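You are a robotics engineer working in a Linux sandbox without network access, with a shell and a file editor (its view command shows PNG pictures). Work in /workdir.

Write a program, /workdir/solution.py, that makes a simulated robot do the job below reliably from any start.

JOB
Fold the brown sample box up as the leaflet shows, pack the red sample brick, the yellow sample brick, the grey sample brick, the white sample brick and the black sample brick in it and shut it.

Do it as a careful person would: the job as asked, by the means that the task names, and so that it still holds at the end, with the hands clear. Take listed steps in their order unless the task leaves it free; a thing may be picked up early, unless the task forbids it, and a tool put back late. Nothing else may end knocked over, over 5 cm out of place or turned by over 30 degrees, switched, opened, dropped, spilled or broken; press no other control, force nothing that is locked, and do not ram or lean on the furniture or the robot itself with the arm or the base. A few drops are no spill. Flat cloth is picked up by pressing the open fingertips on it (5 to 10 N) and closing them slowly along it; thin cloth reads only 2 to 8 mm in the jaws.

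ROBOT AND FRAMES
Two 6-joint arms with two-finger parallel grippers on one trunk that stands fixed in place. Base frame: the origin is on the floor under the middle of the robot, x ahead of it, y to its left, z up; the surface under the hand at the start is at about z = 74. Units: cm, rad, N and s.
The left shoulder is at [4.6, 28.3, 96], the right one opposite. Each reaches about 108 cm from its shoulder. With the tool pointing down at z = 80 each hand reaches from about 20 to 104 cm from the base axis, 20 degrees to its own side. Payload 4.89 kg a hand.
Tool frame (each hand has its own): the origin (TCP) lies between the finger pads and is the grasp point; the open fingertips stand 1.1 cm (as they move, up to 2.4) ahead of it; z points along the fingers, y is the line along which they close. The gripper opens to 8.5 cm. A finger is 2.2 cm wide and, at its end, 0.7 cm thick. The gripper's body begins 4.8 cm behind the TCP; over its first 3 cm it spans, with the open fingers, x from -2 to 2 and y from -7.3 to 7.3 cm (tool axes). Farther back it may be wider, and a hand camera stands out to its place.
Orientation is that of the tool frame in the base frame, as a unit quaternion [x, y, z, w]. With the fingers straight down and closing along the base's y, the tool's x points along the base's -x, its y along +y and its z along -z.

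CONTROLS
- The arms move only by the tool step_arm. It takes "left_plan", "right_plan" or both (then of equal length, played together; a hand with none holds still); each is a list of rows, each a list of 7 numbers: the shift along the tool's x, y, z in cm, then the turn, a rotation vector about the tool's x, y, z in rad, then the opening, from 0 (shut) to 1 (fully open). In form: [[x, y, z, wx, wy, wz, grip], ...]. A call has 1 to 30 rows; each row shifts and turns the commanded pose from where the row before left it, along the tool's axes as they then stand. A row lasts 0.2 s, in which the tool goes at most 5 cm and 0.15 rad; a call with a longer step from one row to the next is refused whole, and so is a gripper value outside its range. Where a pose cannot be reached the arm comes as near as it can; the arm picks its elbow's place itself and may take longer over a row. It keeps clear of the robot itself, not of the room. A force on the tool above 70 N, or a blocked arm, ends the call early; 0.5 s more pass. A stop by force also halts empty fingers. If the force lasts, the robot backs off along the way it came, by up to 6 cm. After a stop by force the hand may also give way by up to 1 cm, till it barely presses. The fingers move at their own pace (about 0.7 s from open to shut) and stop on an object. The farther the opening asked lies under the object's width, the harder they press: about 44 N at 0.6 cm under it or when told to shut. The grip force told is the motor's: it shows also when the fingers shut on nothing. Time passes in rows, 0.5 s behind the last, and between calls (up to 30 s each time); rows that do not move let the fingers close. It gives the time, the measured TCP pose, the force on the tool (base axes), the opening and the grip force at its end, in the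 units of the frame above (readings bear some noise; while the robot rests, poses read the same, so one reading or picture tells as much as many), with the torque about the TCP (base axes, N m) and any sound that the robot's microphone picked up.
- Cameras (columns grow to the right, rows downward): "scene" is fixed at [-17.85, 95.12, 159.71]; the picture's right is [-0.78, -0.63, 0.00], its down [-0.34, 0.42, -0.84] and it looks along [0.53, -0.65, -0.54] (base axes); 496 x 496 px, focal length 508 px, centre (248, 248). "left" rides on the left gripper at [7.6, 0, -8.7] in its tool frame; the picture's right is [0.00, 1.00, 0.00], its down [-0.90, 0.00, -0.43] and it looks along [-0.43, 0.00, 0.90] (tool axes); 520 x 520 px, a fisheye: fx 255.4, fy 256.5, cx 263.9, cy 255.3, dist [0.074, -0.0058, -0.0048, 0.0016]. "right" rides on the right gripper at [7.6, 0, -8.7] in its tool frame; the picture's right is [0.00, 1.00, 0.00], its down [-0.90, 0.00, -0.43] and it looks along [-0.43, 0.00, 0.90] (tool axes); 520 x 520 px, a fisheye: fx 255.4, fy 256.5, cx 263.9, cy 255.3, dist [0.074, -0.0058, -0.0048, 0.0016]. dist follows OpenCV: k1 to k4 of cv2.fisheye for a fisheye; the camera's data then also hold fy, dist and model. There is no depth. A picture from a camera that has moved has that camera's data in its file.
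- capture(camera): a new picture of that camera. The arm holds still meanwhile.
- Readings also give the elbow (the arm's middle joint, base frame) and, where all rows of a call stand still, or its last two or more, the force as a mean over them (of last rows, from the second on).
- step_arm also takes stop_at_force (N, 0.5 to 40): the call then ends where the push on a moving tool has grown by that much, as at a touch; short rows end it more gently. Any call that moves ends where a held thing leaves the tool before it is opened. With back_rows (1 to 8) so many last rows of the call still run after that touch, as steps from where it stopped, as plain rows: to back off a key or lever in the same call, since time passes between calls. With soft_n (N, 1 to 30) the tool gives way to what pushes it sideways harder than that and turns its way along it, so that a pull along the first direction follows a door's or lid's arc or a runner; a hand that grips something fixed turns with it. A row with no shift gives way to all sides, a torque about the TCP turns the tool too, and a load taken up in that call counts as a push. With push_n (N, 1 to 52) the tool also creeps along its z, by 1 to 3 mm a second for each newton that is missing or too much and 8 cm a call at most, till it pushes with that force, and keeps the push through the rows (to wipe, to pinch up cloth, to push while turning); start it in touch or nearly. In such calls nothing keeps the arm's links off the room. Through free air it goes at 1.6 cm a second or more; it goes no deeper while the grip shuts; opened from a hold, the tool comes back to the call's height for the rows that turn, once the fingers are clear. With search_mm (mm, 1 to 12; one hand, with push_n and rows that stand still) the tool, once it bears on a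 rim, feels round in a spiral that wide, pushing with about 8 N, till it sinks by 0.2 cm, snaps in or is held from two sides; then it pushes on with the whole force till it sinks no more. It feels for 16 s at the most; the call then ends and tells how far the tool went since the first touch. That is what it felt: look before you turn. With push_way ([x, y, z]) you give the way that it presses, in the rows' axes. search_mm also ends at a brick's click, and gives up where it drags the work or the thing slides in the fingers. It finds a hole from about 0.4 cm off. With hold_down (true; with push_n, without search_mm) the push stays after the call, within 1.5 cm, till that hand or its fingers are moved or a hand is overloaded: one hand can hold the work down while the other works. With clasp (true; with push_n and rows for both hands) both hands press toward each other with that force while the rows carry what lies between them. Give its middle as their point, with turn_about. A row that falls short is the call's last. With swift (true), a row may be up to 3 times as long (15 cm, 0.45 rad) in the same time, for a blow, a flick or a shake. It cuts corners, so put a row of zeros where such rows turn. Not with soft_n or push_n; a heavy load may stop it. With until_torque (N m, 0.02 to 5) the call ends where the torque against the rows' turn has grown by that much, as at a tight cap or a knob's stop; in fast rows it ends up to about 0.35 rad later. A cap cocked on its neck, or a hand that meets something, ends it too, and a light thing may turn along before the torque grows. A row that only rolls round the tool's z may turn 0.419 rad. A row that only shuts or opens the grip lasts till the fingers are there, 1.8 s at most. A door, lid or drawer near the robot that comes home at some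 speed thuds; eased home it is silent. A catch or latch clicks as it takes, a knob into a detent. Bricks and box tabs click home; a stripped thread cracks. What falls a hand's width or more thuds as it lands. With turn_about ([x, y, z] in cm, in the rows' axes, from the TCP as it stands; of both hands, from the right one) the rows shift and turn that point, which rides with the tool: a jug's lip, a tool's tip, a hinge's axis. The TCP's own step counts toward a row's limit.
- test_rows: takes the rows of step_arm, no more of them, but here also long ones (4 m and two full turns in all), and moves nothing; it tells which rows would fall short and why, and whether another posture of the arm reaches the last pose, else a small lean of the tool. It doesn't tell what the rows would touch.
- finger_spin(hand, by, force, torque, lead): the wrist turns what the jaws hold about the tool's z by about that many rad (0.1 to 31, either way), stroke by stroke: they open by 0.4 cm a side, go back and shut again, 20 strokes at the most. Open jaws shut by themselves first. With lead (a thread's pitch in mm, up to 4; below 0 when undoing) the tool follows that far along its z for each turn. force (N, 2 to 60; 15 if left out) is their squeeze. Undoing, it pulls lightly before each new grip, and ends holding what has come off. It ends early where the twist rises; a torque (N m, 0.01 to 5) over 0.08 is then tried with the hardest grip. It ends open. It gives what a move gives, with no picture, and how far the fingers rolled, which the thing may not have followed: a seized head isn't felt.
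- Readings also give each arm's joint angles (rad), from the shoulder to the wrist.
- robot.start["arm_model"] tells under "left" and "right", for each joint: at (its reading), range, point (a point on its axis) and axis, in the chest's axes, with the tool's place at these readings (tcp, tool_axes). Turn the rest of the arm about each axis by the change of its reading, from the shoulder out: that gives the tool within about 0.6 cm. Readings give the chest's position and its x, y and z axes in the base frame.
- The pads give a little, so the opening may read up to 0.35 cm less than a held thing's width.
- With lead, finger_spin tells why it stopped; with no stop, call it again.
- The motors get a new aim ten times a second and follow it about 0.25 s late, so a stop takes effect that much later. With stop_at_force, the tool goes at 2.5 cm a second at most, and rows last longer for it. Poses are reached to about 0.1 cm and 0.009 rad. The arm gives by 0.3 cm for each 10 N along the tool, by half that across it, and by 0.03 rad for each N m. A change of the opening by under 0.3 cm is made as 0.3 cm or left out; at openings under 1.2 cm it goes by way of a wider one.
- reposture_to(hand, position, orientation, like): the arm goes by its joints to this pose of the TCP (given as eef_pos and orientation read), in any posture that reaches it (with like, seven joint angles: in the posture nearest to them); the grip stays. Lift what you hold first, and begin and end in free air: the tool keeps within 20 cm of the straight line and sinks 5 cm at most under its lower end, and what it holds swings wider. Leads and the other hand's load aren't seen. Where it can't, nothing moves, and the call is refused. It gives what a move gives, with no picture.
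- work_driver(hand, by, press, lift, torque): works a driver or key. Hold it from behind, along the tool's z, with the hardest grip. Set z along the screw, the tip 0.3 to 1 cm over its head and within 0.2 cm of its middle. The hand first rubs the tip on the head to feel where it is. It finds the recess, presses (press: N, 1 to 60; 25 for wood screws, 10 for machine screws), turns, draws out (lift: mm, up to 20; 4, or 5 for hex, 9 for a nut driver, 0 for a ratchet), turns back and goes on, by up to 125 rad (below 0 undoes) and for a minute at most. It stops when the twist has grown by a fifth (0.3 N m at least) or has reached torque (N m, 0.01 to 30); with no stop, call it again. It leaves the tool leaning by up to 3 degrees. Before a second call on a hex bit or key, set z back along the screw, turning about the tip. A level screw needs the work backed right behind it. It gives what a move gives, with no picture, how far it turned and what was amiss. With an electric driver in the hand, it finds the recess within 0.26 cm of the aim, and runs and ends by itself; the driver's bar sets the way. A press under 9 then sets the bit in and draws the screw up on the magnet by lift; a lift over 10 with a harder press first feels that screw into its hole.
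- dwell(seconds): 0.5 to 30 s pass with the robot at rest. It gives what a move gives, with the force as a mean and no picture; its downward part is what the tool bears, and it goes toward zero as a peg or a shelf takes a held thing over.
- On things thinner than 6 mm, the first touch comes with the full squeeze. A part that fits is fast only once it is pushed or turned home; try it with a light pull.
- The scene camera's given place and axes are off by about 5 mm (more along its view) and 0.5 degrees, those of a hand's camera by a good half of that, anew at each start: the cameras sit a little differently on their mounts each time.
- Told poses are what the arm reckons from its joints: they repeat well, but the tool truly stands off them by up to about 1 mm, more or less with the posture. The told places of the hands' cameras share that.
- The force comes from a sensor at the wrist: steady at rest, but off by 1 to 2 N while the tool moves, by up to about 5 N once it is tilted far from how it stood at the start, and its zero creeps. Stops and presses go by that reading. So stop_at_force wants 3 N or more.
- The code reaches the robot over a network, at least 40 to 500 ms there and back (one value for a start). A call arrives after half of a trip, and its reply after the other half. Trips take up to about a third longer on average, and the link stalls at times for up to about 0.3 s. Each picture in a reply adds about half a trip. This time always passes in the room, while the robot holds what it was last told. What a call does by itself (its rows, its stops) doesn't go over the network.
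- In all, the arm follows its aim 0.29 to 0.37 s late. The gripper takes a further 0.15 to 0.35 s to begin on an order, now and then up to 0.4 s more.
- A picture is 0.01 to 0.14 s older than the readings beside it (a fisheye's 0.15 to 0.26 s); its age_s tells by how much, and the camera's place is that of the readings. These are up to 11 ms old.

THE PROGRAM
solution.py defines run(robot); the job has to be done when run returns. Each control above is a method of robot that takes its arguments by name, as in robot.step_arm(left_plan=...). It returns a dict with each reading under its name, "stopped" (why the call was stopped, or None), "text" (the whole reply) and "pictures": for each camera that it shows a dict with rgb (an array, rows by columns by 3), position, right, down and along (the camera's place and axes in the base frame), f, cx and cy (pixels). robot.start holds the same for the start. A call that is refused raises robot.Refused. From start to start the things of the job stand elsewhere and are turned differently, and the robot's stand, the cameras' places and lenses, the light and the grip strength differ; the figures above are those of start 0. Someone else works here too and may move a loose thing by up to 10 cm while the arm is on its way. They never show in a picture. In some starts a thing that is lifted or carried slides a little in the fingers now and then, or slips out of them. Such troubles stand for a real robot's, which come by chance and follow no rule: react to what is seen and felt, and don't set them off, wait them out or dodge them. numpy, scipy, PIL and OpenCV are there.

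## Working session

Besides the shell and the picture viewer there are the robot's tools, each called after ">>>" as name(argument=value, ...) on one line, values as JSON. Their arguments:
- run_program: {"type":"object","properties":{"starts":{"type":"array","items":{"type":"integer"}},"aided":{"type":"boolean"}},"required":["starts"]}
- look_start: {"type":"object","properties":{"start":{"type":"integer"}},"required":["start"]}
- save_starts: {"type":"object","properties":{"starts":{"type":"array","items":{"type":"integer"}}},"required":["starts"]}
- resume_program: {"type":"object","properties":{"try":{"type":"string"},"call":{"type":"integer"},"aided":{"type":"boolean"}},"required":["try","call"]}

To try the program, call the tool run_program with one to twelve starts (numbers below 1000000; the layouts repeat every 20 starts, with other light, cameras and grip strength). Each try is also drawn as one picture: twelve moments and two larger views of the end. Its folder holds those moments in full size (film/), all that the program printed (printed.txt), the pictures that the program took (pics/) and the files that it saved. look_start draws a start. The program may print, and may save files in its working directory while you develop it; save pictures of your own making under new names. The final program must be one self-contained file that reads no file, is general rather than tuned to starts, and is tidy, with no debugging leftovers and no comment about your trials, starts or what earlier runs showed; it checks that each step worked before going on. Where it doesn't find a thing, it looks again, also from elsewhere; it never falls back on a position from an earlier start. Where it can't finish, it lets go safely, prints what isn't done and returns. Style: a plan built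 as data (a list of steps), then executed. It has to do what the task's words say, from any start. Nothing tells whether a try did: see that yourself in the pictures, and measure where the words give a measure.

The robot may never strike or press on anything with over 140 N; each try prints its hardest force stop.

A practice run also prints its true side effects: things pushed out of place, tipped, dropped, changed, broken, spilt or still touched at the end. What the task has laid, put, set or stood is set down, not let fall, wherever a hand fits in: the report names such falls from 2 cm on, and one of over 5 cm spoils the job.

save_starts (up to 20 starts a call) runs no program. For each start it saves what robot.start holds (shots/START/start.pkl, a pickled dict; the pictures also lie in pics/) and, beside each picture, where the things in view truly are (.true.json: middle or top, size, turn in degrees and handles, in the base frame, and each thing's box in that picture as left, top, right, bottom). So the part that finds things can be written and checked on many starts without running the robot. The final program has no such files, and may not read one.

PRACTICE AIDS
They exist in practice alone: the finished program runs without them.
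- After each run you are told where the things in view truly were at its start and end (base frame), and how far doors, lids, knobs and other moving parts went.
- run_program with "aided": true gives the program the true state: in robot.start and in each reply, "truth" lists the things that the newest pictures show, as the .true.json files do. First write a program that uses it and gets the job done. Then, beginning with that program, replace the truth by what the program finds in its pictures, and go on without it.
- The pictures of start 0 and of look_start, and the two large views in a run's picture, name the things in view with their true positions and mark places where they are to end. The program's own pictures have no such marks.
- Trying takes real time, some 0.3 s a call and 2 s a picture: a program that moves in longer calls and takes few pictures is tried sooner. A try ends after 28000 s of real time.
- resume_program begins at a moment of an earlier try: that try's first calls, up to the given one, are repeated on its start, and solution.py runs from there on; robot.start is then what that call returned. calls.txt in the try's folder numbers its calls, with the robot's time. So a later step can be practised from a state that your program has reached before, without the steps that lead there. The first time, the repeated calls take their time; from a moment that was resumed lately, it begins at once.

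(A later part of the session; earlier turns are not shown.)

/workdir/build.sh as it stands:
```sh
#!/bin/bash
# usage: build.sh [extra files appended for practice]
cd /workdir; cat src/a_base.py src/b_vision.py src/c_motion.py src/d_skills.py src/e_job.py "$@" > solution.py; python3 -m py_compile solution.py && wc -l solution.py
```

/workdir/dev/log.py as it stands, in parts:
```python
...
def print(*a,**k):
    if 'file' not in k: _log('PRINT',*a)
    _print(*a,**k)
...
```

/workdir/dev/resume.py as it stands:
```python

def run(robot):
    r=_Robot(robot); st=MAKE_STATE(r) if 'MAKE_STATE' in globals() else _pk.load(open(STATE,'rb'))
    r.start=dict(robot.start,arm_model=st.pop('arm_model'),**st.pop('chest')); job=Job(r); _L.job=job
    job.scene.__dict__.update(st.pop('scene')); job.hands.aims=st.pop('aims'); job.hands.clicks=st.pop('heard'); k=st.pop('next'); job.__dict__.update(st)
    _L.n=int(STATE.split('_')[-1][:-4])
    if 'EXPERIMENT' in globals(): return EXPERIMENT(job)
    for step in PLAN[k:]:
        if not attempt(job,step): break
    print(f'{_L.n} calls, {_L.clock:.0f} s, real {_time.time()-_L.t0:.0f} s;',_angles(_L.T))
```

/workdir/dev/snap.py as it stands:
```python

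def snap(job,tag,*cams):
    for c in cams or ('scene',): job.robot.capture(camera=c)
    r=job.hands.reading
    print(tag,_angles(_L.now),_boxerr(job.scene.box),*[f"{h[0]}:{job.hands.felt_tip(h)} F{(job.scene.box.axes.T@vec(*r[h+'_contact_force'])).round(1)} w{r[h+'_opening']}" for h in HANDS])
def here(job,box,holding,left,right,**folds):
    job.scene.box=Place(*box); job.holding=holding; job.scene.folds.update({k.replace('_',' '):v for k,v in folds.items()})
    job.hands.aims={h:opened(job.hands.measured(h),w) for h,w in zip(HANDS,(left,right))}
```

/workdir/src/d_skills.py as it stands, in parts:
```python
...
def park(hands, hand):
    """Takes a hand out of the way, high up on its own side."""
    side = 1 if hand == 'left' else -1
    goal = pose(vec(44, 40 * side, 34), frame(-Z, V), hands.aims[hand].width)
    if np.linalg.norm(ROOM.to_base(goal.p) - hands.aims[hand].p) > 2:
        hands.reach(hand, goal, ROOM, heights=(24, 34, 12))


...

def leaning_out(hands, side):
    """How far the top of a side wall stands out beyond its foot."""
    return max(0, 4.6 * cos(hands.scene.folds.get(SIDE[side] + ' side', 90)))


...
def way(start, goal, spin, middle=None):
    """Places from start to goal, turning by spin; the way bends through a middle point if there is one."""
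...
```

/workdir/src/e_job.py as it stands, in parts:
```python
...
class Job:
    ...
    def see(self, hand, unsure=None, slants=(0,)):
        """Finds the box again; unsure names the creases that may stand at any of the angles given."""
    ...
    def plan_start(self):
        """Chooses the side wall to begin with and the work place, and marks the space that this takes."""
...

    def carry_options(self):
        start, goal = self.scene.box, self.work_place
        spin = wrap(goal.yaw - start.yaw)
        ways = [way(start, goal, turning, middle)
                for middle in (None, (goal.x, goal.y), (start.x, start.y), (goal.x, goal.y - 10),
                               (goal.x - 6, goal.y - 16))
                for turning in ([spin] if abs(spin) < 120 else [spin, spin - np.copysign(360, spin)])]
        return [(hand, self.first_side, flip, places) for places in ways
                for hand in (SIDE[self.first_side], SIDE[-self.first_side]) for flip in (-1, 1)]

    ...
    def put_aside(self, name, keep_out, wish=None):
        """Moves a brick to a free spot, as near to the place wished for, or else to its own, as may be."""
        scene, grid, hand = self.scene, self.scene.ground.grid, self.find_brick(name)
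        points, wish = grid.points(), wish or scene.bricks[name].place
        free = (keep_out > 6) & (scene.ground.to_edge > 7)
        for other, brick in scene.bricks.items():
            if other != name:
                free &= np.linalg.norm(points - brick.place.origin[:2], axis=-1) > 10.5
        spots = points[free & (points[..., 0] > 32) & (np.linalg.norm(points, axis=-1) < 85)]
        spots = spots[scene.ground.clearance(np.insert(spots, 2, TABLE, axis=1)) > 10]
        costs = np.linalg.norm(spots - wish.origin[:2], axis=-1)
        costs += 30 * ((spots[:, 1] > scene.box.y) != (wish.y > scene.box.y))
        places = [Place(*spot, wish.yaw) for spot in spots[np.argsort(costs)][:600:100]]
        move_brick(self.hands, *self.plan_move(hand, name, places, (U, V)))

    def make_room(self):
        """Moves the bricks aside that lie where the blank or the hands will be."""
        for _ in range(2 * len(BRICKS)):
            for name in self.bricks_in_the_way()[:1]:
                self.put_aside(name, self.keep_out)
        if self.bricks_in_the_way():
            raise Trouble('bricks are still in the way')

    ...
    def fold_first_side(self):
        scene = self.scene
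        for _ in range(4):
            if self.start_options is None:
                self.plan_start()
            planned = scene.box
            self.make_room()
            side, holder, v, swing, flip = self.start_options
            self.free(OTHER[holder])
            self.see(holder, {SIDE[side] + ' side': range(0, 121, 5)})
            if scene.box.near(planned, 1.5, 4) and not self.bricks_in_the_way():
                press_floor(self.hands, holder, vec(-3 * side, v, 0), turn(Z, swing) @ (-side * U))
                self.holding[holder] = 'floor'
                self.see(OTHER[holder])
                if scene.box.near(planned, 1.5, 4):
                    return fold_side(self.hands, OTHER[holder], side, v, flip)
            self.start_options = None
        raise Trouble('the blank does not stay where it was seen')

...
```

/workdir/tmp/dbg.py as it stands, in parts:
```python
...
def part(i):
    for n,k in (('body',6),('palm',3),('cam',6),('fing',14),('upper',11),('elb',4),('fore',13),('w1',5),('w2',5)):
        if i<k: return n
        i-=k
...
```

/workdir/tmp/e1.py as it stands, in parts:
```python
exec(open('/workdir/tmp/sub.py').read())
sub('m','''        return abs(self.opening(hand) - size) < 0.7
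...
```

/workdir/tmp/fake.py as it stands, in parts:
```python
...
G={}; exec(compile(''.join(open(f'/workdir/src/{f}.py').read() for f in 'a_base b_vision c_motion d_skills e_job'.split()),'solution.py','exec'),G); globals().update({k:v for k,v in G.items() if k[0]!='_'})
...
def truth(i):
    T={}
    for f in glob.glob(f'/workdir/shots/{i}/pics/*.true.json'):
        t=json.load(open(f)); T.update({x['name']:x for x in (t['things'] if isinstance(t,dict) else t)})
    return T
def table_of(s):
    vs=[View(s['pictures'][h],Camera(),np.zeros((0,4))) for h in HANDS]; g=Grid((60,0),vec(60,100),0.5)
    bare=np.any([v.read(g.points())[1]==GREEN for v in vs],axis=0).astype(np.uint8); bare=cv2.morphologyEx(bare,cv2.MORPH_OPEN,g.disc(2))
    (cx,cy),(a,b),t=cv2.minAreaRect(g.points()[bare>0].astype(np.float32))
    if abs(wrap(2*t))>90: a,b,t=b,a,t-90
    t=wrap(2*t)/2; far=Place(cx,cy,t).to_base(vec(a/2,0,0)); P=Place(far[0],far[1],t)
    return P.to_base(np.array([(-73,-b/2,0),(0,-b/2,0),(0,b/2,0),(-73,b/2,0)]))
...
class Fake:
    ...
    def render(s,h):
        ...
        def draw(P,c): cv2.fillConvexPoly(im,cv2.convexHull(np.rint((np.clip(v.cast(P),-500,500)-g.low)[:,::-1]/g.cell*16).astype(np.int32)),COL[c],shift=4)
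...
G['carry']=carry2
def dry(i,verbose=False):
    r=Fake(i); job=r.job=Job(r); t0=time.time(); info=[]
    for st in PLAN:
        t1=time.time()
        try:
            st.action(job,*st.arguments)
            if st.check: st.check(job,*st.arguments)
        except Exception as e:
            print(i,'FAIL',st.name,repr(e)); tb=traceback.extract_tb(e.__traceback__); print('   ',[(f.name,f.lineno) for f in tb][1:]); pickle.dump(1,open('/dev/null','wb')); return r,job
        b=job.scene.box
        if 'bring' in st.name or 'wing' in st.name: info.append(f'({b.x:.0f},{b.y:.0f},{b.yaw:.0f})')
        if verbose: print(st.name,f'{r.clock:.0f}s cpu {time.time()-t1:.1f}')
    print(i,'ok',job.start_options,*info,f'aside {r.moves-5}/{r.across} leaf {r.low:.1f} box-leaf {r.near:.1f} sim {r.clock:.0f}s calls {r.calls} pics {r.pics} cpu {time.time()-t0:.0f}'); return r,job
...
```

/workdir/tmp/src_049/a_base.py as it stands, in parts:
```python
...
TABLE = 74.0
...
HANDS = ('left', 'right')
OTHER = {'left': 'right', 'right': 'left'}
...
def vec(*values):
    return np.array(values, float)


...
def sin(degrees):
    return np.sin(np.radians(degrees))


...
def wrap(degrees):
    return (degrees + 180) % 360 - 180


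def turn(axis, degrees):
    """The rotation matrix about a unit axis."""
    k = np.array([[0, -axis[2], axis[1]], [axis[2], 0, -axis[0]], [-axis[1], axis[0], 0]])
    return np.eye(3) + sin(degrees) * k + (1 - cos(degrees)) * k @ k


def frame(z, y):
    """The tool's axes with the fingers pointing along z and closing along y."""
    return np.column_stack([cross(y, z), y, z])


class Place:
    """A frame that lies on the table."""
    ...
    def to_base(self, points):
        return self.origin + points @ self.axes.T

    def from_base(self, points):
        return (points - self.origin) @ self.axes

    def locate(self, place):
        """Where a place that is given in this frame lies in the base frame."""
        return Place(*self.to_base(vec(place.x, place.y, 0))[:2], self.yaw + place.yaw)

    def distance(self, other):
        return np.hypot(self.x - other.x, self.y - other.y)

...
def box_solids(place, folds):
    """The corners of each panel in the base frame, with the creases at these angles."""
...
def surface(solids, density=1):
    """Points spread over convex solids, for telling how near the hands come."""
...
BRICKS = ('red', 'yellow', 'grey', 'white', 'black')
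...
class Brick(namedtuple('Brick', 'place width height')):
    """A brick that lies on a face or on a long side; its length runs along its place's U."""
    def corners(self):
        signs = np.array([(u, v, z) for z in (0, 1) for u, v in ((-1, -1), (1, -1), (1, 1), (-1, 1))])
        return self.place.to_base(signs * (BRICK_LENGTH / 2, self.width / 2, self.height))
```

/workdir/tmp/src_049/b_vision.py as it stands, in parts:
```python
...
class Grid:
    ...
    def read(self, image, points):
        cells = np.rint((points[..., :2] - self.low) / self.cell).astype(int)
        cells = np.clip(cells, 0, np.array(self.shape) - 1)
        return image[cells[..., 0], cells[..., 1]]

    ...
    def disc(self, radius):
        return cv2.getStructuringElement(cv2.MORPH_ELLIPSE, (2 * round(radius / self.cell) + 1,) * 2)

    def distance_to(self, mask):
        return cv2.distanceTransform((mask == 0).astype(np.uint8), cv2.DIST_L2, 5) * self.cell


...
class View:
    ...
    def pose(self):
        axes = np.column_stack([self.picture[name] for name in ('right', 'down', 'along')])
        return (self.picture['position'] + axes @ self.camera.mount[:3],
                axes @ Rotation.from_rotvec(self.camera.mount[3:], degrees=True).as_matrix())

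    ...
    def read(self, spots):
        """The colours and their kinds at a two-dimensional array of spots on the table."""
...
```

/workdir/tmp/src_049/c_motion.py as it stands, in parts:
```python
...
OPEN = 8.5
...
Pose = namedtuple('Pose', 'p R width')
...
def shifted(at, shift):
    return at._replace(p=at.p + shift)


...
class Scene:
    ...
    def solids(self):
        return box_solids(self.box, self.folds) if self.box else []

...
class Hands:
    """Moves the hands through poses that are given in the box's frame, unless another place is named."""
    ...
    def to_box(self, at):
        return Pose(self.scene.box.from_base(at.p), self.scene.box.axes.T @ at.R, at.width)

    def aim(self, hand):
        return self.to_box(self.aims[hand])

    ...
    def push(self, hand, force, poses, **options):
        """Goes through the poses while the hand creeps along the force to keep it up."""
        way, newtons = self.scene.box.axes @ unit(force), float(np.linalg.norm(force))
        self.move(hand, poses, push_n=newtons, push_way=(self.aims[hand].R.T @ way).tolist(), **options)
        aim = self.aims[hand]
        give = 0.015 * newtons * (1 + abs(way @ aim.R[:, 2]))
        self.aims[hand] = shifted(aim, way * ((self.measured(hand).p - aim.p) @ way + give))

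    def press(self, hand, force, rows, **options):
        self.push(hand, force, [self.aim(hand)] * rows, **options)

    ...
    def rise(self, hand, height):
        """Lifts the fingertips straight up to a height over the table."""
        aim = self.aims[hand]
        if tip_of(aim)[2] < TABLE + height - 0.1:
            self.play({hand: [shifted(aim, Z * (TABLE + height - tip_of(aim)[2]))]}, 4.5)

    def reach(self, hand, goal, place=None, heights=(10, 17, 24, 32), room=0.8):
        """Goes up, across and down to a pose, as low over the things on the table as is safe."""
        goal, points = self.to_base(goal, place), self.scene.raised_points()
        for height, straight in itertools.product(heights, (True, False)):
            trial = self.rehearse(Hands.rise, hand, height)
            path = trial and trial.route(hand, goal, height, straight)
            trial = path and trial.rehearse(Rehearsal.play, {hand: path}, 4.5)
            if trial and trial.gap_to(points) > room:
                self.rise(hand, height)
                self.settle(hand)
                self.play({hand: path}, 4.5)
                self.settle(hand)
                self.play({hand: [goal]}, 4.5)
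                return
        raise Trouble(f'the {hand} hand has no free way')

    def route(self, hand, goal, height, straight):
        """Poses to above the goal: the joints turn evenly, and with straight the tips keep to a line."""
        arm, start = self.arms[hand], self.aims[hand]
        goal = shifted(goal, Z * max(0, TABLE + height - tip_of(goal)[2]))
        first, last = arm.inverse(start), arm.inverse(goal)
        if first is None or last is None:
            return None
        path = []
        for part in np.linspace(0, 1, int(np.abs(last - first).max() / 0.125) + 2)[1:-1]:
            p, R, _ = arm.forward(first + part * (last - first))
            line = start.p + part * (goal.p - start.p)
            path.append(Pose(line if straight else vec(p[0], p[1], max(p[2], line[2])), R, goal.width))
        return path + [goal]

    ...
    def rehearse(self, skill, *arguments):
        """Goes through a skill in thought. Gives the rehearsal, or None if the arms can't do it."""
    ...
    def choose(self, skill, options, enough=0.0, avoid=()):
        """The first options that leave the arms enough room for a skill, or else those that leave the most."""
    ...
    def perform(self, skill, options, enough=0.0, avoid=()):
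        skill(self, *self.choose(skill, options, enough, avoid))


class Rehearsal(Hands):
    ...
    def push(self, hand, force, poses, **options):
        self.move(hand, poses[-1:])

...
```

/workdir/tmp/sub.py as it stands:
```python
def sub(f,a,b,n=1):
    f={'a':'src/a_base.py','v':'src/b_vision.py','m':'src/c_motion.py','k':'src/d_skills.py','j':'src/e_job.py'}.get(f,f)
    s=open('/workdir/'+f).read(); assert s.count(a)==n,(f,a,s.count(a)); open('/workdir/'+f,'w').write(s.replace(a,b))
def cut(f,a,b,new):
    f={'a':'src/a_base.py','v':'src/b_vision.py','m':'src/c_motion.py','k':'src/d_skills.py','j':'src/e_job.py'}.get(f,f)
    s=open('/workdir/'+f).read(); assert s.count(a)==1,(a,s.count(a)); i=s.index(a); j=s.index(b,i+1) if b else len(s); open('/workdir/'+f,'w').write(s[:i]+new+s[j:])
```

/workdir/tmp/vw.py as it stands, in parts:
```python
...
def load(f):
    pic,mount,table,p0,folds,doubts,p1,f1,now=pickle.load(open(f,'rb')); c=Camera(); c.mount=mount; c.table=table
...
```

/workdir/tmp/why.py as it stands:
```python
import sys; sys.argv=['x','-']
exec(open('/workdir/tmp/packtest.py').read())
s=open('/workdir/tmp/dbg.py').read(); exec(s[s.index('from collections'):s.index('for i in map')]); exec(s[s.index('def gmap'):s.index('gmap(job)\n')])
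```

View /workdir/tmp/m.png

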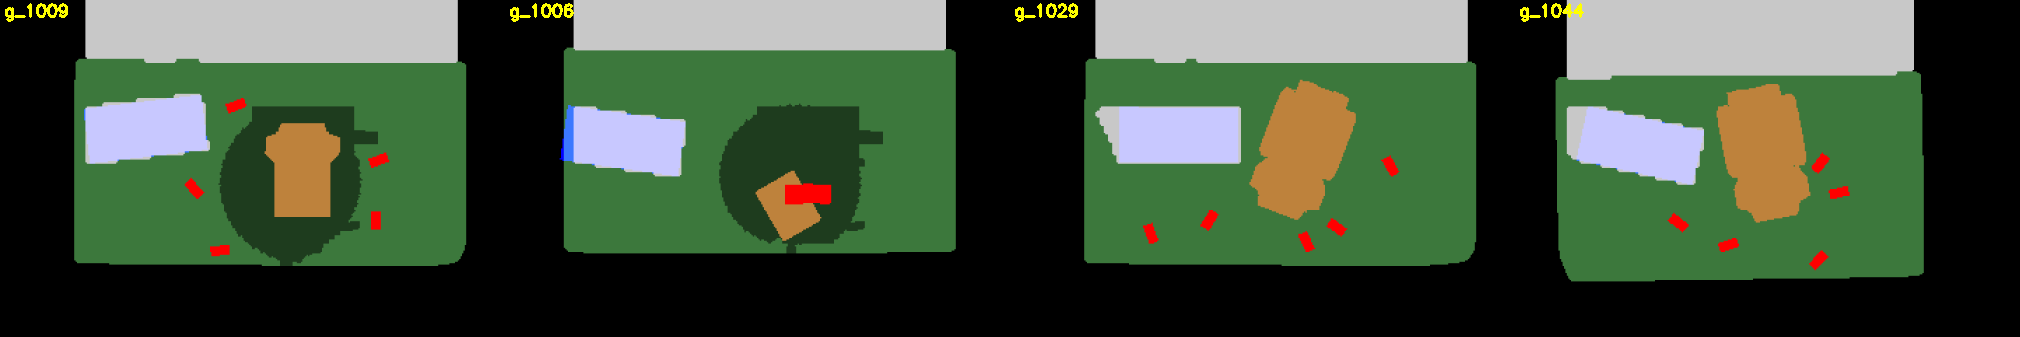

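```bash
cd /workdir && cat > tmp/dist.py <<'EOF'
import sys; sys.argv=['x']; __name__='x'
exec(open('/workdir/tmp/fake.py').read())
import re
LF={}
for f in glob.glob('/workdir/runs/*/state_00*')[:0]: pass
for i in range(20):
    st=pickle.load(open(f'/workdir/shots/{i}/start.pkl','rb')); T=truth(i); tb=table_of(st); far=(tb[1]+tb[2])/2; d=tb[1]-tb[0]; t=np.degrees(np.arctan2(d[1],d[0])); P=Place(*far[:2],t); w=np.linalg.norm(tb[2]-tb[1])
    b=T['brown sample box']; B=Place(*b['centre'][:2],b['yaw']); mid=B.to_base(6*V); L=T.get('leaflet')
    f=lambda p:'(%4.0f,%4.0f)'%tuple(P.from_base(vec(*p[:2],74))[:2])
    print(f"{i:2d} far({far[0]:.0f},{far[1]:3.0f}) t{t:3.0f} w{w:.0f} | mid{f(mid)} {wrap(b['yaw']-t):4.0f} | leaf",(f(L['centre'])+f" {wrap(L['yaw']-t):4.0f}") if L else ' '*16,'|',*[f(T[n+' sample brick']['centre']) for n in BRICKS])
EOF
python3 tmp/dist.py; grep -n "class Ground" -A62 src/b_vision.py
```

```text
 0 far(98,-10) t  0 w140 | mid( -28,   5) -115 | leaf ( -17,  46)  -97 | ( -60,   5) ( -63,  -6) ( -54, -32) ( -51,  35) ( -41,  36)
 1 far(104,  5) t  0 w130 | mid( -59,  -3)   74 | leaf ( -22,  41)  -99 | ( -56, -35) ( -28, -26) ( -36, -34) ( -50,  27) ( -40,  15)
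 2 far(113,  4) t  0 w131 | mid( -41,   4)  -77 | leaf ( -17,  41)  -84 | ( -61, -25) ( -39, -24) ( -56, -36) ( -60,  26) ( -34,  26)
 3 far(98,  0) t  0 w130 | mid( -44,  -4)  -88 | leaf ( -22,  35) -101 | ( -44, -28) ( -54, -26) ( -35, -21) ( -43,  25) ( -52,  22)
 4 far(94, 10) t  1 w130 | mid( -31,  -0)  -75 | leaf ( -16,  40)  -91 | ( -47, -25) ( -62, -15) ( -67, -30) ( -52,  17) ( -65,  16)
 5 far(97,  5) t  2 w131 | mid( -39,   3) -114 | leaf ( -13,  33)  -85 | ( -53, -24) ( -36, -21) ( -43, -31) ( -53,  24) ( -31,  27)
 6 far(103, -1) t  0 w140 | mid( -48,   3)  -99 | leaf ( -17,  42)  -86 | ( -43, -24) ( -50, -17) ( -66, -16) ( -66,  23) ( -44,  35)
 7 far(93,-10) t  0 w130 | mid( -51,  -4) -102 | leaf ( -25,  37)  -98 | ( -48, -33) ( -54, -21) ( -39, -28) ( -57,  23) ( -48,  22)
 8 far(103, -1) t  1 w142 | mid( -47,  -0) -103 | leaf                  | ( -59, -19) ( -23, -12) ( -42, -22) ( -59,  34) ( -44,  30)
 9 far(99, -7) t -0 w140 | mid( -38,   9)  -83 | leaf                  | ( -45, -16) ( -59, -20) ( -68, -16) ( -61,  35) ( -50,  28)
10 far(103,  4) t  0 w141 | mid( -35,  -4) -148 | leaf                  | ( -63,  -4) ( -64, -24) ( -43, -24) ( -64,  25) ( -65,  13)
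11 far(93, -3) t  5 w133 | mid( -44,   5)  -78 | leaf                  | ( -67, -12) ( -53, -27) ( -37, -19) ( -58,  35) ( -48,  25)
12 far(98, -0) t  1 w132 | mid( -50,  -2) -125 | leaf ( -20,  40)  -90 | ( -47, -28) ( -67, -17) ( -37, -32) ( -58,  29) ( -38,  30)
13 far(103,  4) t  0 w139 | mid( -49,   3) -105 | leaf ( -23,  43)  -88 | ( -42, -28) ( -56, -14) ( -48, -16) ( -47,  31) ( -45,  40)
14 far(108,-10) t  0 w131 | mid( -48,  -5)   12 | leaf                  | ( -60, -28) ( -40, -36) ( -66, -16) ( -48,  34) ( -58,  29)
15 far(108, -0) t  0 w133 | mid( -46,  -3)   80 | leaf                  | ( -61, -20) ( -45, -23) ( -24, -25) ( -52,  21) ( -36,  25)
16 far(108,-14) t  0 w140 | mid( -47,   6) -114 | leaf                  | ( -42, -16) ( -31, -21) ( -52, -22) ( -62,  32) ( -43,  25)
17 far(102, -1) t  6 w145 | mid( -38,   4)   62 | leaf ( -10,  38) -104 | ( -65,  -3) ( -60, -19) ( -39, -22) ( -50,  42) ( -38,  33)
18 far(99,  0) t  3 w130 | mid( -43,   0)   71 | leaf                  | ( -39, -34) ( -67, -25) ( -49, -29) ( -48,  19) ( -59,  26)
19 far(100,  3) t -3 w140 | mid( -53,   1)  -94 | leaf ( -24,  42)  -75 | ( -58, -23) ( -68, -15) ( -38, -16) ( -54,  30) ( -44,  29)
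272:class Ground:
273-    """Where the table is, and where the leaflet may stand: wherever no bare table was seen."""
274-
275-    TALL, STEEP = 27.5, 2.8
276-
277-    def __init__(self, views, solids):
278-        self.grid = grid = Grid((60, 0), vec(60, 90), 0.5)
279-        if views:
280-            bare = np.any([view.read(grid.points())[1] == GREEN for view in views], axis=0).astype(np.uint8)
281-            bare = cv2.morphologyEx(bare, cv2.MORPH_OPEN, grid.disc(1.5))
282-            _, labels, stats, _ = cv2.connectedComponentsWithStats(bare)
283-            bare = (labels > 0) & (stats[labels, cv2.CC_STAT_AREA] > 800)
284-            table = grid.draw([grid.points()[bare]])
285-            ahead = cv2.erode(np.maximum.accumulate(table, axis=0), grid.disc(4))
286-            hidden = (ahead > (bare | grid.draw(solids))).astype(np.uint8)
287-            blocked = hidden & cv2.dilate(cv2.morphologyEx(hidden, cv2.MORPH_OPEN, grid.disc(5)), grid.disc(2.5))
288-        else:
289-            table = np.zeros(grid.shape, np.uint8)
290-            blocked = grid.points()[..., 0] > 25
291-        heights = blocked * np.minimum(self.TALL, 1 + self.STEEP * grid.cell * np.cumsum(blocked, axis=0))
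292-        spots, heights = grid.points()[::3, ::3], heights[::3, ::3]
293-        self.obstacles = cKDTree(np.vstack([[(0, 0, 0)]] + [np.insert(spots[heights > z], 2, TABLE + z, axis=1)
294-                                                             for z in np.arange(0, self.TALL, 1.5)]))
295-        self.to_edge = grid.distance_to(1 - table)
296-
297-    def inside(self, points):
298-        """How far the points lie within the table's edge."""
299-        return self.grid.read(self.to_edge, points)
300-
301-    def clearance(self, points):
302-        """How far the points are from all that may stand on the table, up to 20."""
303-        return np.minimum(self.obstacles.query(points, distance_upper_bound=20)[0] - 1, 20)
304-
```

```bash
cd /workdir && cat > tmp/rand.py <<'EOF'
"""Dry runs on made-up layouts, drawn in the table's frame like the real ones (a little wider)."""
import sys; ARGS=sys.argv[1:]
exec(open('/workdir/tmp/why.py').read())
F0=Fake
def poly(P): return cv2.convexHull(P[:,:2].astype(np.float32))
def inside(H,P): return min(cv2.pointPolygonTest(H,(float(x),float(y)),True) for x,y in P[:,:2])
class Fake(F0):
    def __init__(s,seed):
        rng=np.random.default_rng(seed); F0.__init__(s,seed%20); tb=s.table
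        far=(tb[1]+tb[2])/2; w=np.linalg.norm(tb[2]-tb[1])/2; F=Place(rng.uniform(92,114),rng.uniform(-15,12),rng.uniform(-2,2))
        s.table=F.to_base(np.array([(-73,-w,0),(0,-w,0),(0,w,0),(-73,w,0)])); T=poly(s.table)
        while True:
            s.L=F.locate(Place(rng.uniform(-26,-10),rng.uniform(32,47),rng.uniform(-105,-75)))
            s.leaf=s.L.to_base(np.array([(u,v,z) for u in (-21,21) for v,z in ((-9.65,0),(9.65,0),(0,26.5))]))
            if inside(T,s.leaf)<-1.5: continue
            k=rng.random(); yaw=rng.uniform(-125,-60) if k<.45 else rng.uniform(55,120) if k<.7 else rng.uniform(-180,180)
            mid=F.to_base(vec(rng.uniform(-60,-27),rng.uniform(-7,10),0))
            if not 40<mid[0]<78: continue
            s.box0=Place(*(mid-turn(Z,yaw)@V*6)[:2],yaw); P=surface(box_solids(s.box0,{}))
            if inside(T,P)<-1 or max(cv2.pointPolygonTest(poly(s.leaf),(float(x),float(y)),True) for x,y in P[:,:2])>-0.5: continue
            s.bricks={}
            for n in BRICKS:
                for _ in range(200):
                    p=F.locate(Place(rng.uniform(-69,-22),rng.uniform(-38,5) if n in BRICKS[:3] else rng.uniform(12,43),rng.uniform(0,180))); b=Brick(p,3,1.9); Q=surface([b.corners()])
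                    if 26<p.x<84 and inside(T,Q)>1 and cdist(Q[:,:2],P[:,:2]).min()>2 and inside(poly(P),p.origin[None])<0 and all(o.place.distance(p)>8 for o in s.bricks.values()) and max(cv2.pointPolygonTest(poly(s.leaf),(float(x),float(y)),True) for x,y in Q[:,:2])<-3: s.bricks[n]=b; break
            if len(s.bricks)==5: break
        s.leafpts=cKDTree(np.vstack([np.linspace(np.linspace(s.leaf[k],s.leaf[k+3],30),np.linspace(s.leaf[2],s.leaf[5],30),20).reshape(-1,3) for k in (0,1)]))
        s.start=dict(s.start,pictures={h:s.render(h) for h in HANDS}); s.near=99
        s.desc=f'far{F.x:.0f} box({s.box0.x:.0f},{s.box0.y:.0f},{s.box0.yaw:.0f}) leaf({s.L.x:.0f},{s.L.y:.0f},{s.L.yaw:.0f})'
def one(seed):
    r,job=dry(seed); print('      ',r.desc,flush=True); return r,job
for seed in (range(int(ARGS[0]),int(ARGS[1])) if len(ARGS)==2 else map(int,ARGS[1:])): one(seed)
EOF
export OMP_NUM_THREADS=1; (timeout 3000 python3 tmp/rand.py 2000 2060 > tmp/p1.txt 2>&1 &) ; (timeout 3000 python3 tmp/rand.py 2060 2120 > tmp/p2.txt 2>&1 &); ls runs | grep -E "start(17|37|15|35)$"; ls runs/048_start37/state_00*
```

```text
041_start15
041_start17
046_start15
048_start35
048_start37
runs/048_start37/state_00_64.pkl
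```

```bash
cd /workdir && cat > dev/x.py <<'EOF'
STATE='/workdir/runs/048_start37/state_00_64.pkl'
def EXPERIMENT(job):
    hands=job.hands; hand='right'; sc=job.scene
    for n,(dx,dy,dt),lean in ((5,(0,-5,0),0),(10,(4,4,10),0),(20,(-4,-3,-10),0),(10,(-3,3,0),25)):
        at=pose(vec(0,5,0.25),turn(V,lean)@frame(-Z,V),OPEN)
        opts=[pose(vec(0,5,0.25),turn(V,lean*s)@frame(-Z,f*V),OPEN) for s in (1,-1) for f in (1,-1)]
        def go(h,at): h.reach(hand,shifted(at,0.6*Z))
        at=hands.choose(go,[(a,) for a in opts])[0]; go(hands,at)
        hands.press(hand,-n*Z,6)
        at=hands.aim(hand); b=sc.box; goal=Place(b.x+dx,b.y+dy,b.yaw+dt)
        poses=[hands.to_box(hands.to_base(at,p)) for p in way(b,goal,dt)]
        hands.push(hand,-n*Z,poses,step=0.8)
        sc.box=goal; snap(job,f'{n} {dx,dy,dt}','right'); hands.rise(hand,8); job.see(hand); print('   seen',sc.box.x-b.x,sc.box.y-b.y,sc.box.yaw-b.yaw)
EOF
./build.sh dev/log.py dev/snap.py dev/x.py dev/resume.py
```

```text
1960 solution.py
```

>>> resume_program(try="048_start37", call=64, aided=true)

```text
start 37: the program ran to its end; ended at 192 s after 45 calls; force stops 0; side effects: none; picture: runs/053_start37/film.png
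truly, at the start (base frame, cm): brown sample box middle [69.1, -3.0, 74.1], turned 68.0 degrees; red sample brick middle [37.8, -11.6, 74.9], turned 67.0 degrees; brown sample box inside top [69.0, -3.0, 74.3], turned 68.0 degrees; yellow sample brick middle [44.5, -26.3, 74.9], turned 30.0 degrees; grey sample brick middle [65.5, -27.1, 74.9], turned 125.0 degrees; white sample brick middle [47.2, 35.6, 74.9], turned -109.0 degrees; black sample brick middle [60.0, 27.2, 74.9], turned 52.0 degrees; leaflet middle [87.3, 35.6, 87.3], turned -98.0 degrees; brown sample box left front ear middle [73.8, -17.9, 74.1], turned to -0.0 degrees (shut 90.0, open 0.0); brown sample box left side middle [64.6, -14.1, 74.1], turned to 0.0 degrees (shut 90.0, open 0.0); brown sample box left back ear middle [55.6, -10.4, 74.1], turned to 0.0 degrees (shut 90.0, open 0.0); brown sample box right lid wing middle [55.4, 14.5, 74.1], turned to 0.0 degrees (shut 90.0, open 0.0); brown sample box right back ear middle [64.7, 11.8, 74.1], turned to 0.0 degrees (shut 90.0, open 0.0); brown sample box right side middle [73.7, 8.1, 74.1], turned to 0.0 degrees (shut 90.0, open 0.0); brown sample box front wall middle [78.2, -6.7, 74.1], turned to -0.0 degrees (shut 90.0, open 0.0); brown sample box wall top middle [80.7, -7.8, 74.1], turned to -0.0 degrees (shut 90.0, open 0.0)
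truly, at the end (base frame, cm): brown sample box middle [67.5, -3.6, 74.2], turned 68.0 degrees; red sample brick middle [37.8, -11.6, 74.9], turned 67.0 degrees; brown sample box inside top [67.4, -3.5, 74.3], turned 68.0 degrees; yellow sample brick middle [44.5, -26.3, 74.9], turned 30.0 degrees; grey sample brick middle [65.5, -27.1, 74.9], turned 125.0 degrees; white sample brick middle [47.2, 35.6, 74.9], turned -109.0 degrees; black sample brick middle [60.0, 27.2, 74.9], turned 52.0 degrees; brown sample box left side middle [63.0, -14.7, 74.2], turned to 0.3 degrees (shut 90.0, open 0.0); brown sample box left back ear middle [54.0, -11.0, 74.2], turned to 0.3 degrees (shut 90.0, open 0.0); brown sample box back wall middle [58.5, 0.1, 74.2], turned to -0.0 degrees (shut 90.0, open 0.0); brown sample box left front ear middle [72.2, -18.5, 74.2], turned to 0.0 degrees (shut 90.0, open 0.0); brown sample box front wall middle [76.6, -7.3, 74.2], turned to 0.1 degrees (shut 90.0, open 0.0); brown sample box left lid wing middle [45.5, -6.4, 74.2], turned to 0.4 degrees (shut 90.0, open 0.0); brown sample box lid middle [49.9, 3.6, 74.1], turned to 0.0 degrees (shut 90.0, open 0.0); brown sample box wall top middle [79.1, -8.3, 74.2], turned to -0.0 degrees (shut 90.0, open 0.0); brown sample box right side middle [72.1, 7.5, 74.2], turned to 0.6 degrees (shut 90.0, open 0.0)
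truly, parts that move: brown sample box left front ear turns from 90 (shut) to 0 (open) degrees: -0 at the start, -0 to -0 on the way, 0 at the end; brown sample box left side turns from 90 (shut) to 0 (open) degrees: 0 at the start, 0 to 0.3 on the way, 0.3 at the end; brown sample box left back ear turns from 90 (shut) to 0 (open) degrees: 0 at the start, 0 to 0.4 on the way, 0.3 at the end; brown sample box right lid wing turns from 90 (shut) to 0 (open) degrees: 0 at the start, 0 to 0.1 on the way, 0.1 at the end; brown sample box right back ear turns from 90 (shut) to 0 (open) degrees: 0 at the start, 0 to 0.5 on the way, 0.5 at the end; brown sample box right side turns from 90 (shut) to 0 (open) degrees: 0 at the start, 0 to 0.6 on the way, 0.6 at the end; brown sample box front wall turns from 90 (shut) to 0 (open) degrees: -0 at the start, -0 to 0.1 on the way, 0.1 at the end; brown sample box wall top turns from 90 (shut) to 0 (open) degrees: -0 at the start, -0 to -0 on the way, -0 at the end
5 (0, -5, 0)  err([1.75 0.81],0.3,t0) l:[34.94 41.53 34.02] F[-0.1  0.3  0.2] w8.53 r:[-0.03  4.98  0.23] F[2.6 0.6 4.6] w8.55
   seen 0.08683467597614936 -3.188602422051167 0.2791906337295984
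10 (4, 4, 10)  err([-1.68  1.25],-6.9,t0) l:[35.24 37.42 34.03] F[-0.1  0.2 -0.2] w8.53 r:[-0.09  5.01  0.17] F[-3.3  1.5  8.8] w8.6
   seen 2.5660983020094505 2.586600724013685 2.9651218783243394
20 (-4, -3, -10) Rs=1 err([ 1.53 -0.82],6.1,t0) l:[29.24 43.52 34.03] F[-0.   0.1  0. ] w8.53 r:[0.46 4.74 0.06] F[ 7.1 -3.9 18.4] w8.72
   seen -2.4546276034925114 -2.206941602038929 -3.5123988898087646
10 (-3, 3, 0) Rs=1 err([-0.2  -1.51],0.6,t0) l:[31.03 37.12 34.03] F[-0.2  0.1 -0.1] w8.53 r:[0.11 4.72 0.6 ] F[-1.4 -1.6  8.2] w8.65
   seen -1.6678312442578687 2.2042453504271196 0.4051694850808474
```

```bash
cd /workdir && sleep 570; cat tmp/p1.txt tmp/p2.txt | grep -c " ok "; cat tmp/p1.txt tmp/p2.txt | grep -A2 FAIL | cut -c1-200
```

```text
46
```

```bash
cd /workdir && sed -n 1,271p src/b_vision.py
```

```text
# ------------------------------------------------------------------------------------ seeing

# Hues are log(red / green) and log(blue / green), less those of the table in the same picture.
GREEN, BROWN, PLAIN, YELLOW, RED, UNSEEN = range(6)
NO_COLOUR = (9, 9, 9)
HUES = np.array([(0, 0), (0.35, -0.12), (0.53, -0.38), (0.2, 0.13), (0.39, -0.56), (0.88, -0.14)])
HUE_KINDS = np.array([GREEN, BROWN, BROWN, PLAIN, YELLOW, RED])
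BRICK_KINDS = dict(zip(BRICKS, (RED, YELLOW, PLAIN, PLAIN, PLAIN)))


class Grid:
    """Square cells on the table; rows run along the base's x, columns along its y."""

    def __init__(self, middle, half, cell):
        self.low, self.cell = np.asarray(middle[:2], float) - half, cell
        self.shape = tuple(int(2 * h / cell) + 1 for h in np.broadcast_to(half, 2))

    def points(self):
        return self.low + self.cell * np.dstack(np.indices(self.shape))

    def read(self, image, points):
        cells = np.rint((points[..., :2] - self.low) / self.cell).astype(int)
        cells = np.clip(cells, 0, np.array(self.shape) - 1)
        return image[cells[..., 0], cells[..., 1]]

    def draw(self, solids):
        """The cells that the solids cover."""
        image = np.zeros(self.shape, np.uint8)
        for corners in solids:
            cells = np.rint((corners[:, :2] - self.low)[:, ::-1] / self.cell * 16).astype(np.int32)
            cv2.fillConvexPoly(image, cv2.convexHull(cells), 1, shift=4)
        return image

    def disc(self, radius):
        return cv2.getStructuringElement(cv2.MORPH_ELLIPSE, (2 * round(radius / self.cell) + 1,) * 2)

    def distance_to(self, mask):
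        return cv2.distanceTransform((mask == 0).astype(np.uint8), cv2.DIST_L2, 5) * self.cell


class Camera:
    """What is learnt about a hand's camera: how it sits on its mount and how the table looks to it."""

    def __init__(self):
        self.mount = np.zeros(6)
        self.table = None


class View:
    """A hand camera's picture with the robot blotted out, read as if all that it shows lay on the table."""

    def __init__(self, picture, camera, robot_spheres):
        self.picture, self.camera = picture, camera
        logs = np.log(cv2.GaussianBlur(picture['rgb'].astype(np.float32), (0, 0), 0.8) + 4)
        colours = np.dstack([logs[..., 0] - logs[..., 1], logs[..., 2] - logs[..., 1], logs.mean(2)])
        if camera.table is None:
            rows, columns = colours.shape[:2]
            clear = colours[rows // 16:rows // 2, columns // 5:-columns // 5].reshape(-1, 3)
            table = np.median(clear[clear[:, 0] <= np.percentile(clear[:, 0], 20)], axis=0)
            camera.table = np.median(clear[np.linalg.norm(clear[:, :2] - table[:2], axis=1) < 0.1], axis=0)
        self.colours = colours - camera.table
        eye, axes = self.pose()
        rays = (robot_spheres[:, :3] - eye) @ axes
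        sizes = (robot_spheres[:, 3] + 0.4) / np.linalg.norm(rays, axis=1)
        for column, row, angle, size in zip(*self.pixels(rays), sizes):
            if size < 0.5 and angle < 1.5:
                cv2.circle(self.colours, (int(column), int(row)), int(1.25 * picture['f'] * size), NO_COLOUR, -1)

    def pose(self):
        axes = np.column_stack([self.picture[name] for name in ('right', 'down', 'along')])
        return (self.picture['position'] + axes @ self.camera.mount[:3],
                axes @ Rotation.from_rotvec(self.camera.mount[3:], degrees=True).as_matrix())

    def cast(self, points):
        """Where on the table these points seem to lie."""
        eye = self.pose()[0]
        return eye[:2] + (points[:, :2] - eye[:2]) * (eye[2] - TABLE) / np.maximum(eye[2] - points[:, 2:], 1)

    def rays(self, spots):
        eye, axes = self.pose()
        return (np.insert(spots, 2, TABLE, axis=-1) - eye) @ axes

    def spots(self, rays):
        eye, axes = self.pose()
        return self.cast(eye + rays @ axes.T)

    def pixels(self, rays):
        """The columns and rows of rays in the camera's axes, and their angles in radians off its axis."""
        lens, across = self.picture, np.hypot(rays[..., 0], rays[..., 1]) + 1e-9
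        angle = np.arctan2(across, rays[..., 2])
        scale = angle * np.polyval([*lens['dist'][::-1], 1], angle ** 2) / across
        return lens['cx'] + lens['f'] * scale * rays[..., 0], lens['cy'] + lens['fy'] * scale * rays[..., 1], angle

    def read(self, spots):
        """The colours and their kinds at a two-dimensional array of spots on the table."""
        column, row, angle = np.float32(self.pixels(self.rays(spots)))
        colours = cv2.remap(self.colours, column, row, cv2.INTER_LINEAR, borderValue=NO_COLOUR)
        misfit = np.linalg.norm(colours[..., None, :2] - HUES, axis=-1)
        kinds = HUE_KINDS[misfit.argmin(-1)]
        overexposed = (colours + self.camera.table) @ np.float32([2 / 3, -1 / 3, 1]) > np.log(250)
        kinds[overexposed & (kinds == BROWN) & (colours[..., 1] < -0.21)] = YELLOW
        kinds[(kinds == GREEN) & (misfit[..., GREEN] > 0.13)] = UNSEEN
        kinds[np.isin(kinds, (GREEN, BROWN)) & (colours[..., 2] < -1.5)] = UNSEEN
        kinds[(misfit.min(-1) > 0.35) | (angle > 1.02)] = UNSEEN
        return colours, kinds

    def card_map(self, grid):
        """1 where there is card, -1 where there is bare table, else 0."""
        kinds = self.read(grid.points())[1]
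        return (kinds == BROWN).astype(np.float32) - (kinds == GREEN)

    def outline(self, solids, reach):
        """Finds the card's edges against the table within reach of the solids' outline."""
        shadows = [self.cast(corners) for corners in solids]
        corners, first, weights, normals = np.vstack(shadows), 0, [], []
        for shadow in shadows:
            hull = first + cv2.convexHull(shadow.astype(np.float32), returnPoints=False).ravel()
            for a, b in zip(hull, np.roll(hull, -1)):
                along = corners[b] - corners[a]
                length = np.linalg.norm(along)
                for part in np.arange(0.4, length - 0.3, 0.5):
                    weights.append((a, b, part / length))
                    normals.append(vec(along[1], -along[0]) / length)
            first += len(shadow)
        weights, normals = np.array(weights), np.array(normals)
        spots = between(corners, weights)
        grid = Grid(corners.mean(0), np.ptp(corners, axis=0) + 2, 0.1)
        covered = grid.draw(shadows)
        outer = (grid.read(covered, spots + 0.25 * normals) | grid.read(covered, spots + 0.7 * normals)) == 0
        weights, normals, spots = weights[outer], normals[outer], spots[outer]

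        offsets = np.arange(-reach - 0.4, reach + 0.41, 0.04)
        colours, kinds = self.read(spots[:, None] + offsets[:, None] * normals[:, None])
        brown = colours[..., 0] - colours[..., 1]
        fall = cv2.filter2D(brown, -1, np.float32([[1] * 6 + [0] + [-1] * 6]) / 6)[:, 10:-10]
        fall[(kinds[:, :-20] != BROWN) | (kinds[:, 20:] != GREEN)] = 0
        found = fall.max(1) > 0.12
        sharp = np.maximum(fall - 0.8 * fall.max(1, keepdims=True), 0)[found]
        edges = spots[found] + normals[found] * (sharp @ offsets[10:-10] / sharp.sum(1))[:, None]
        return weights[found], normals[found], self.rays(edges)


def between(corners, weights):
    a, b, part = weights[:, 0].astype(int), weights[:, 1].astype(int), weights[:, 2:]
    return corners[a] * (1 - part) + corners[b] * part


def search_box(views, folds, guess, radius, yaws):
    """The place within a radius of the guess where the box's outline suits the views best."""
    grid, best = Grid(guess.origin, radius + 40, 0.5), (-np.inf, guess)
    patch = Grid(guess.origin, 40, 0.5)
    seen = np.clip(sum(view.card_map(grid) for view in views), -1, 1)
    for yaw in yaws:
        shape = patch.draw([views[0].cast(s) for s in box_solids(Place(guess.x, guess.y, yaw), folds)])
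        template = 2 * shape.astype(np.float32) - cv2.dilate(shape, patch.disc(2.5))
        scores = cv2.matchTemplate(seen, template, cv2.TM_CCORR)
        row, column = np.unravel_index(scores.argmax(), scores.shape)
        if scores.max() > best[0]:
            best = scores.max(), Place(guess.x - radius + 0.5 * row, guess.y - radius + 0.5 * column, yaw)
    return best[1]


def search_folds(view, place, folds, choices):
    """The one of these choices (each: crease -> angle) that suits the view best."""
    def score(choice):
        shape = grid.draw([view.cast(corners) for corners in box_solids(place, {**folds, **choice})])
        return (seen * shape).sum() - 2 * sum(abs(angle - folds.get(name, 0)) for name, angle in choice.items())

    grid = Grid(place.origin, 50, 0.2)
    seen = view.card_map(grid)
    return max(choices, key=score)


def fit_box(views, place, folds, doubts, cameras=()):
    """Fits the box's place, the creases in doubt (name -> degrees) and the cameras' mounts to the views.

    Gives the place, the folds, and how many cm of the outline agree with them.
    """
    names = list(doubts)
    start = np.concatenate([[place.x, place.y, place.yaw], [folds.get(n, 0) for n in names]]
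                           + [camera.mount for camera in cameras])
    expected = np.concatenate([start[:3 + len(names)], np.zeros(6 * len(cameras))])
    spread = np.array([3, 3, 10] + [doubts[n] for n in names] + [0.3] * 6 * len(cameras))

    def unpack(values):
        for camera, mount in zip(cameras, values[3 + len(names):].reshape(-1, 6)):
            camera.mount = mount
        return Place(*values[:3]), {**folds, **dict(zip(names, map(float, values[3:])))}

    def gaps(values):
        corners = np.vstack(box_solids(*unpack(values)))
        return np.concatenate([((view.spots(rays) - between(view.cast(corners), weights)) * normals).sum(1)
                               for view, (weights, normals, rays) in zip(views, edges)])

    values = start
    for reach in (1.6, 0.9, 0.5, 0.3):
        edges = [view.outline(box_solids(*unpack(values)), reach) for view in views]
        values = least_squares(lambda x: np.concatenate([gaps(x), 0.1 * (x - expected) / spread]), values,
                               loss='soft_l1', f_scale=reach / 4, x_scale=spread, max_nfev=12).x
    agreeing = 0.5 * np.sum(np.abs(gaps(values)) < 0.2)
    return (*unpack(values), agreeing)


def misfit(view, solids, ground):
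    """The area in square cm in which the view shows table within the solids' outline, or card beside it."""
    grid = Grid(solids[0].mean(0), 50, 0.2)
    seen, shape = view.card_map(grid), grid.draw([view.cast(corners) for corners in solids])
    within = cv2.erode(shape, grid.disc(0.4))
    beside = cv2.dilate(shape, grid.disc(5)) - cv2.dilate(shape, grid.disc(0.4))
    wrong = (within & (seen < 0)) | (beside & (seen > 0) & (ground.inside(grid.points()) > 2))
    return cv2.morphologyEx(wrong, cv2.MORPH_OPEN, grid.disc(0.4)).sum() * grid.cell ** 2


def find_bricks(view, scene):
    """The loose bricks under the camera, on the table or in the tray: (how well it is seen, name, brick) for each."""
    eye = view.pose()[0]
    grid, found = Grid(eye, 1.1 * (eye[2] - TABLE), 0.15), []
    colours, kinds = view.read(grid.points())
    ground, box = np.isin(kinds, (GREEN, BROWN)), grid.draw([view.cast(corners) for corners in scene.solids()]) > 0
    for kind in (RED, YELLOW, PLAIN):
        names = [name for name in BRICKS if BRICK_KINDS[name] == kind]
        loose = [name for name in names if name not in scene.packed]
        packed = grid.draw([view.cast(scene.packed_corners(name)) for name in names if name not in loose])
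        mask = ((kinds == kind) > cv2.dilate(packed, grid.disc(0.3))).astype(np.uint8)
        mask = cv2.morphologyEx(cv2.morphologyEx(mask, cv2.MORPH_CLOSE, grid.disc(0.2)), cv2.MORPH_OPEN, grid.disc(0.3))
        for contour in cv2.findContours(mask, cv2.RETR_LIST, cv2.CHAIN_APPROX_SIMPLE)[0]:
            if not loose or not 9 < cv2.contourArea(contour) * grid.cell ** 2 < 70:
                continue
            hull = grid.low + grid.cell * cv2.convexHull(contour)[:, 0, ::-1]
            blob = grid.draw([hull])
            ring = cv2.dilate(blob, grid.disc(1.2)) > cv2.dilate(blob, grid.disc(0.5))
            if (ground | box)[ring].mean() < 0.75 or mask[blob > 0].mean() < 0.7:
                continue
            fit, brick = fit_brick(view, hull)
            if kind == PLAIN and not scene.in_tray(brick):
                lightness = (np.percentile(colours[blob > 0, 2], 65)
                             - np.median((colours[..., 2] - 0.23 * (kinds == BROWN))[ring & ground]))
                name = 'white' if lightness > 0.33 else 'grey' if lightness > -0.3 else 'black'
            else:
                name = loose[0]
            if name in loose and fit > (0.6 if scene.in_tray(brick) else 0.72):
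                found.append((fit - np.linalg.norm(eye - brick.place.origin) / 200, name, brick))
    return found


def fit_brick(view, hull):
    """The brick whose outline overlaps the hull most, and that overlap."""
    def area_and_middle(polygon):
        m = cv2.moments(polygon)
        return m['m00'], vec(m['m10'], m['m01']) / m['m00']

    hull = hull.astype(np.float32)
    area, middle = area_and_middle(hull)

    def attempt(yaw, section):
        centre = middle
        for _ in range(3):
            brick = Brick(Place(*centre, yaw), *section)
            shadow = cv2.convexHull(view.cast(brick.corners()).astype(np.float32))
            size, seen = area_and_middle(shadow)
            centre = centre + 0.92 * (middle - seen)
        shared = cv2.intersectConvexConvex(hull, shadow)[0]
        return shared / (area + size - shared) - 0.03 * (section != BRICK_SECTIONS[0]), brick

    (_, _), (a, b), slant = cv2.minAreaRect(hull)
    yaw = slant if a > b else slant + 90
    return max((attempt(yaw + change, section) for section in BRICK_SECTIONS for change in range(-15, 16)),
               key=lambda result: result[0])
```

```bash
cd /workdir && python3 - <<'EOF'
exec(open('/workdir/tmp/sub.py').read())
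sub('v','''grid.disc(5)), grid.disc(2.5))
''','''grid.disc(5)), grid.disc(2.5))
            blocked |= cv2.dilate(blocked, np.ones((1, 25), np.uint8)) > ahead
''')
sub('m','''        for height, straight in itertools.product(heights, (True, False)):
            trial = self.rehearse(Hands.rise, hand, height)
            path = trial and trial.route(hand, goal, height, straight)
''','''        for height, bow in [*itertools.product(heights, (0, None)), *itertools.product(heights, (15,))]:
            trial = self.rehearse(Hands.rise, hand, height)
            path = trial and trial.route(hand, goal, height, bow)
''')
sub('m','''    def route(self, hand, goal, height, straight):
        """Poses to above the goal: the joints turn evenly, and with straight the tips keep to a line."""
''','''    def route(self, hand, goal, height, bow):
        """Poses to above the goal: the joints turn evenly; with a bow, the tips keep to a line bent that far back."""
''')
sub('m','''            line = start.p + part * (goal.p - start.p)
            path.append(Pose(line if straight else vec(p[0], p[1], max(p[2], line[2])), R, goal.width))
''','''            line = start.p + part * (goal.p - start.p) - (bow or 0) * sin(180 * part) * U
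            path.append(Pose(vec(p[0], p[1], max(p[2], line[2])) if bow is None else line, R, goal.width))
''')
sub('k','''def leaning_out(hands, side):''','''def slide_blank(hands, hand, v, jaws, shift):
    """Draws the flat blank over the table under the open fingertips. It follows them only in part."""
    park(hands, OTHER[hand])
    hands.reach(hand, pose(vec(0, v, 0.85), frame(-Z, jaws), OPEN))
    hands.press(hand, -8 * Z, 6)
    hands.push(hand, -8 * Z, [shifted(hands.aim(hand), shift)], step=0.8)
    hands.rise(hand, 10)


def leaning_out(hands, side):''')
sub('j','''    def carry_options(self):''','''    def draw_nearer(self):
        """Slides the flat blank some way toward the right hand, which also takes it away from the leaflet."""
        scene, grid = self.scene, self.scene.ground.grid
        shift = vec(56, -16, TABLE) - scene.box.origin
        shift *= min(1, 11 / np.linalg.norm(shift))
        self.keep_out = grid.distance_to(grid.draw([np.vstack([s, s + shift]) for s in scene.solids()])) - 1.5
        self.make_room()
        self.hands.perform(slide_blank, [('right', v, jaws, shift @ scene.box.axes)
                                         for v in (5, 10) for jaws in (V, -V, U, -U)], enough=2)
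        self.see('right')

    def carry_options(self):''')
sub('j','''            if self.start_options is None:
                self.plan_start()
            planned = scene.box
''','''            if self.start_options is None:
                try:
                    self.plan_start()
                except Trouble:
                    self.start_options = None
                    self.draw_nearer()
                    continue
            planned = scene.box
''')
sub('j','''        costs = np.linalg.norm(spots - wish.origin[:2], axis=-1)
''','''        costs = np.linalg.norm(spots - wish.origin[:2], axis=-1) + np.maximum(np.linalg.norm(spots, axis=-1), 72)
''')
sub('tmp/fake.py','''def dry(''','''_slide=slide_blank
def slide2(hands,hand,v,jaws,shift):
    _slide(hands,hand,v,jaws,shift)
    if not isinstance(hands,Rehearsal):
        r=hands.robot; r.box0=r.box0.locate(Place(*(0.6*shift)[:2],3)); r.desc=getattr(r,'desc','')+' SLID'
slide2.__name__='slide_blank'; G['slide_blank']=slide2
def dry(''')
EOF
cat tmp/p1.txt tmp/p2.txt | grep -c " ok "; cat tmp/p1.txt tmp/p2.txt | grep -A2 FAIL | cut -c1-200; sleep 480;  cat tmp/p1.txt tmp/p2.txt | grep -c " ok "; cat tmp/p1.txt tmp/p2.txt | grep -A2 FAIL | cut -c1-200
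```

```text
48
73
2086 FAIL fold one side wall up Trouble('the arms have no room to start side')
    [('fold_first_side', 1628), ('plan_start', 1537), ('choose', 23), ('choose', 821)]
       far94 box(67,-16,88) leaf(68,23,-101)
```

```bash
cd /workdir && python3 - <<'EOF'
exec(open('/workdir/tmp/sub.py').read())
sub('tmp/rand.py','''rng.uniform(-26,-10),rng.uniform(32,47)''','''rng.uniform(-26-8*(seed>=5000),-10-8*(seed>=5000)),rng.uniform(32-3*(seed>=5000),47)''')
sub('tmp/rand.py','''k=rng.random();''','''k=rng.random(); k=k if seed<5000 else 0.35+0.65*k;''')
sub('tmp/rand.py','''if not 40<mid[0]<78''','''if not 38<mid[0]<78+4*(seed>=5000)''')
sub('tmp/rand.py','''if not 38<''','''if not 40-2*(seed>=5000)<''')
EOF
sleep 540; cat tmp/p1.txt tmp/p2.txt | grep -c " ok "; cat tmp/p1.txt tmp/p2.txt | grep -A2 FAIL | cut -c1-200
```

```text
102
2086 FAIL fold one side wall up Trouble('the arms have no room to start side')
    [('fold_first_side', 1628), ('plan_start', 1537), ('choose', 23), ('choose', 821)]
       far94 box(67,-16,88) leaf(68,23,-101)
```

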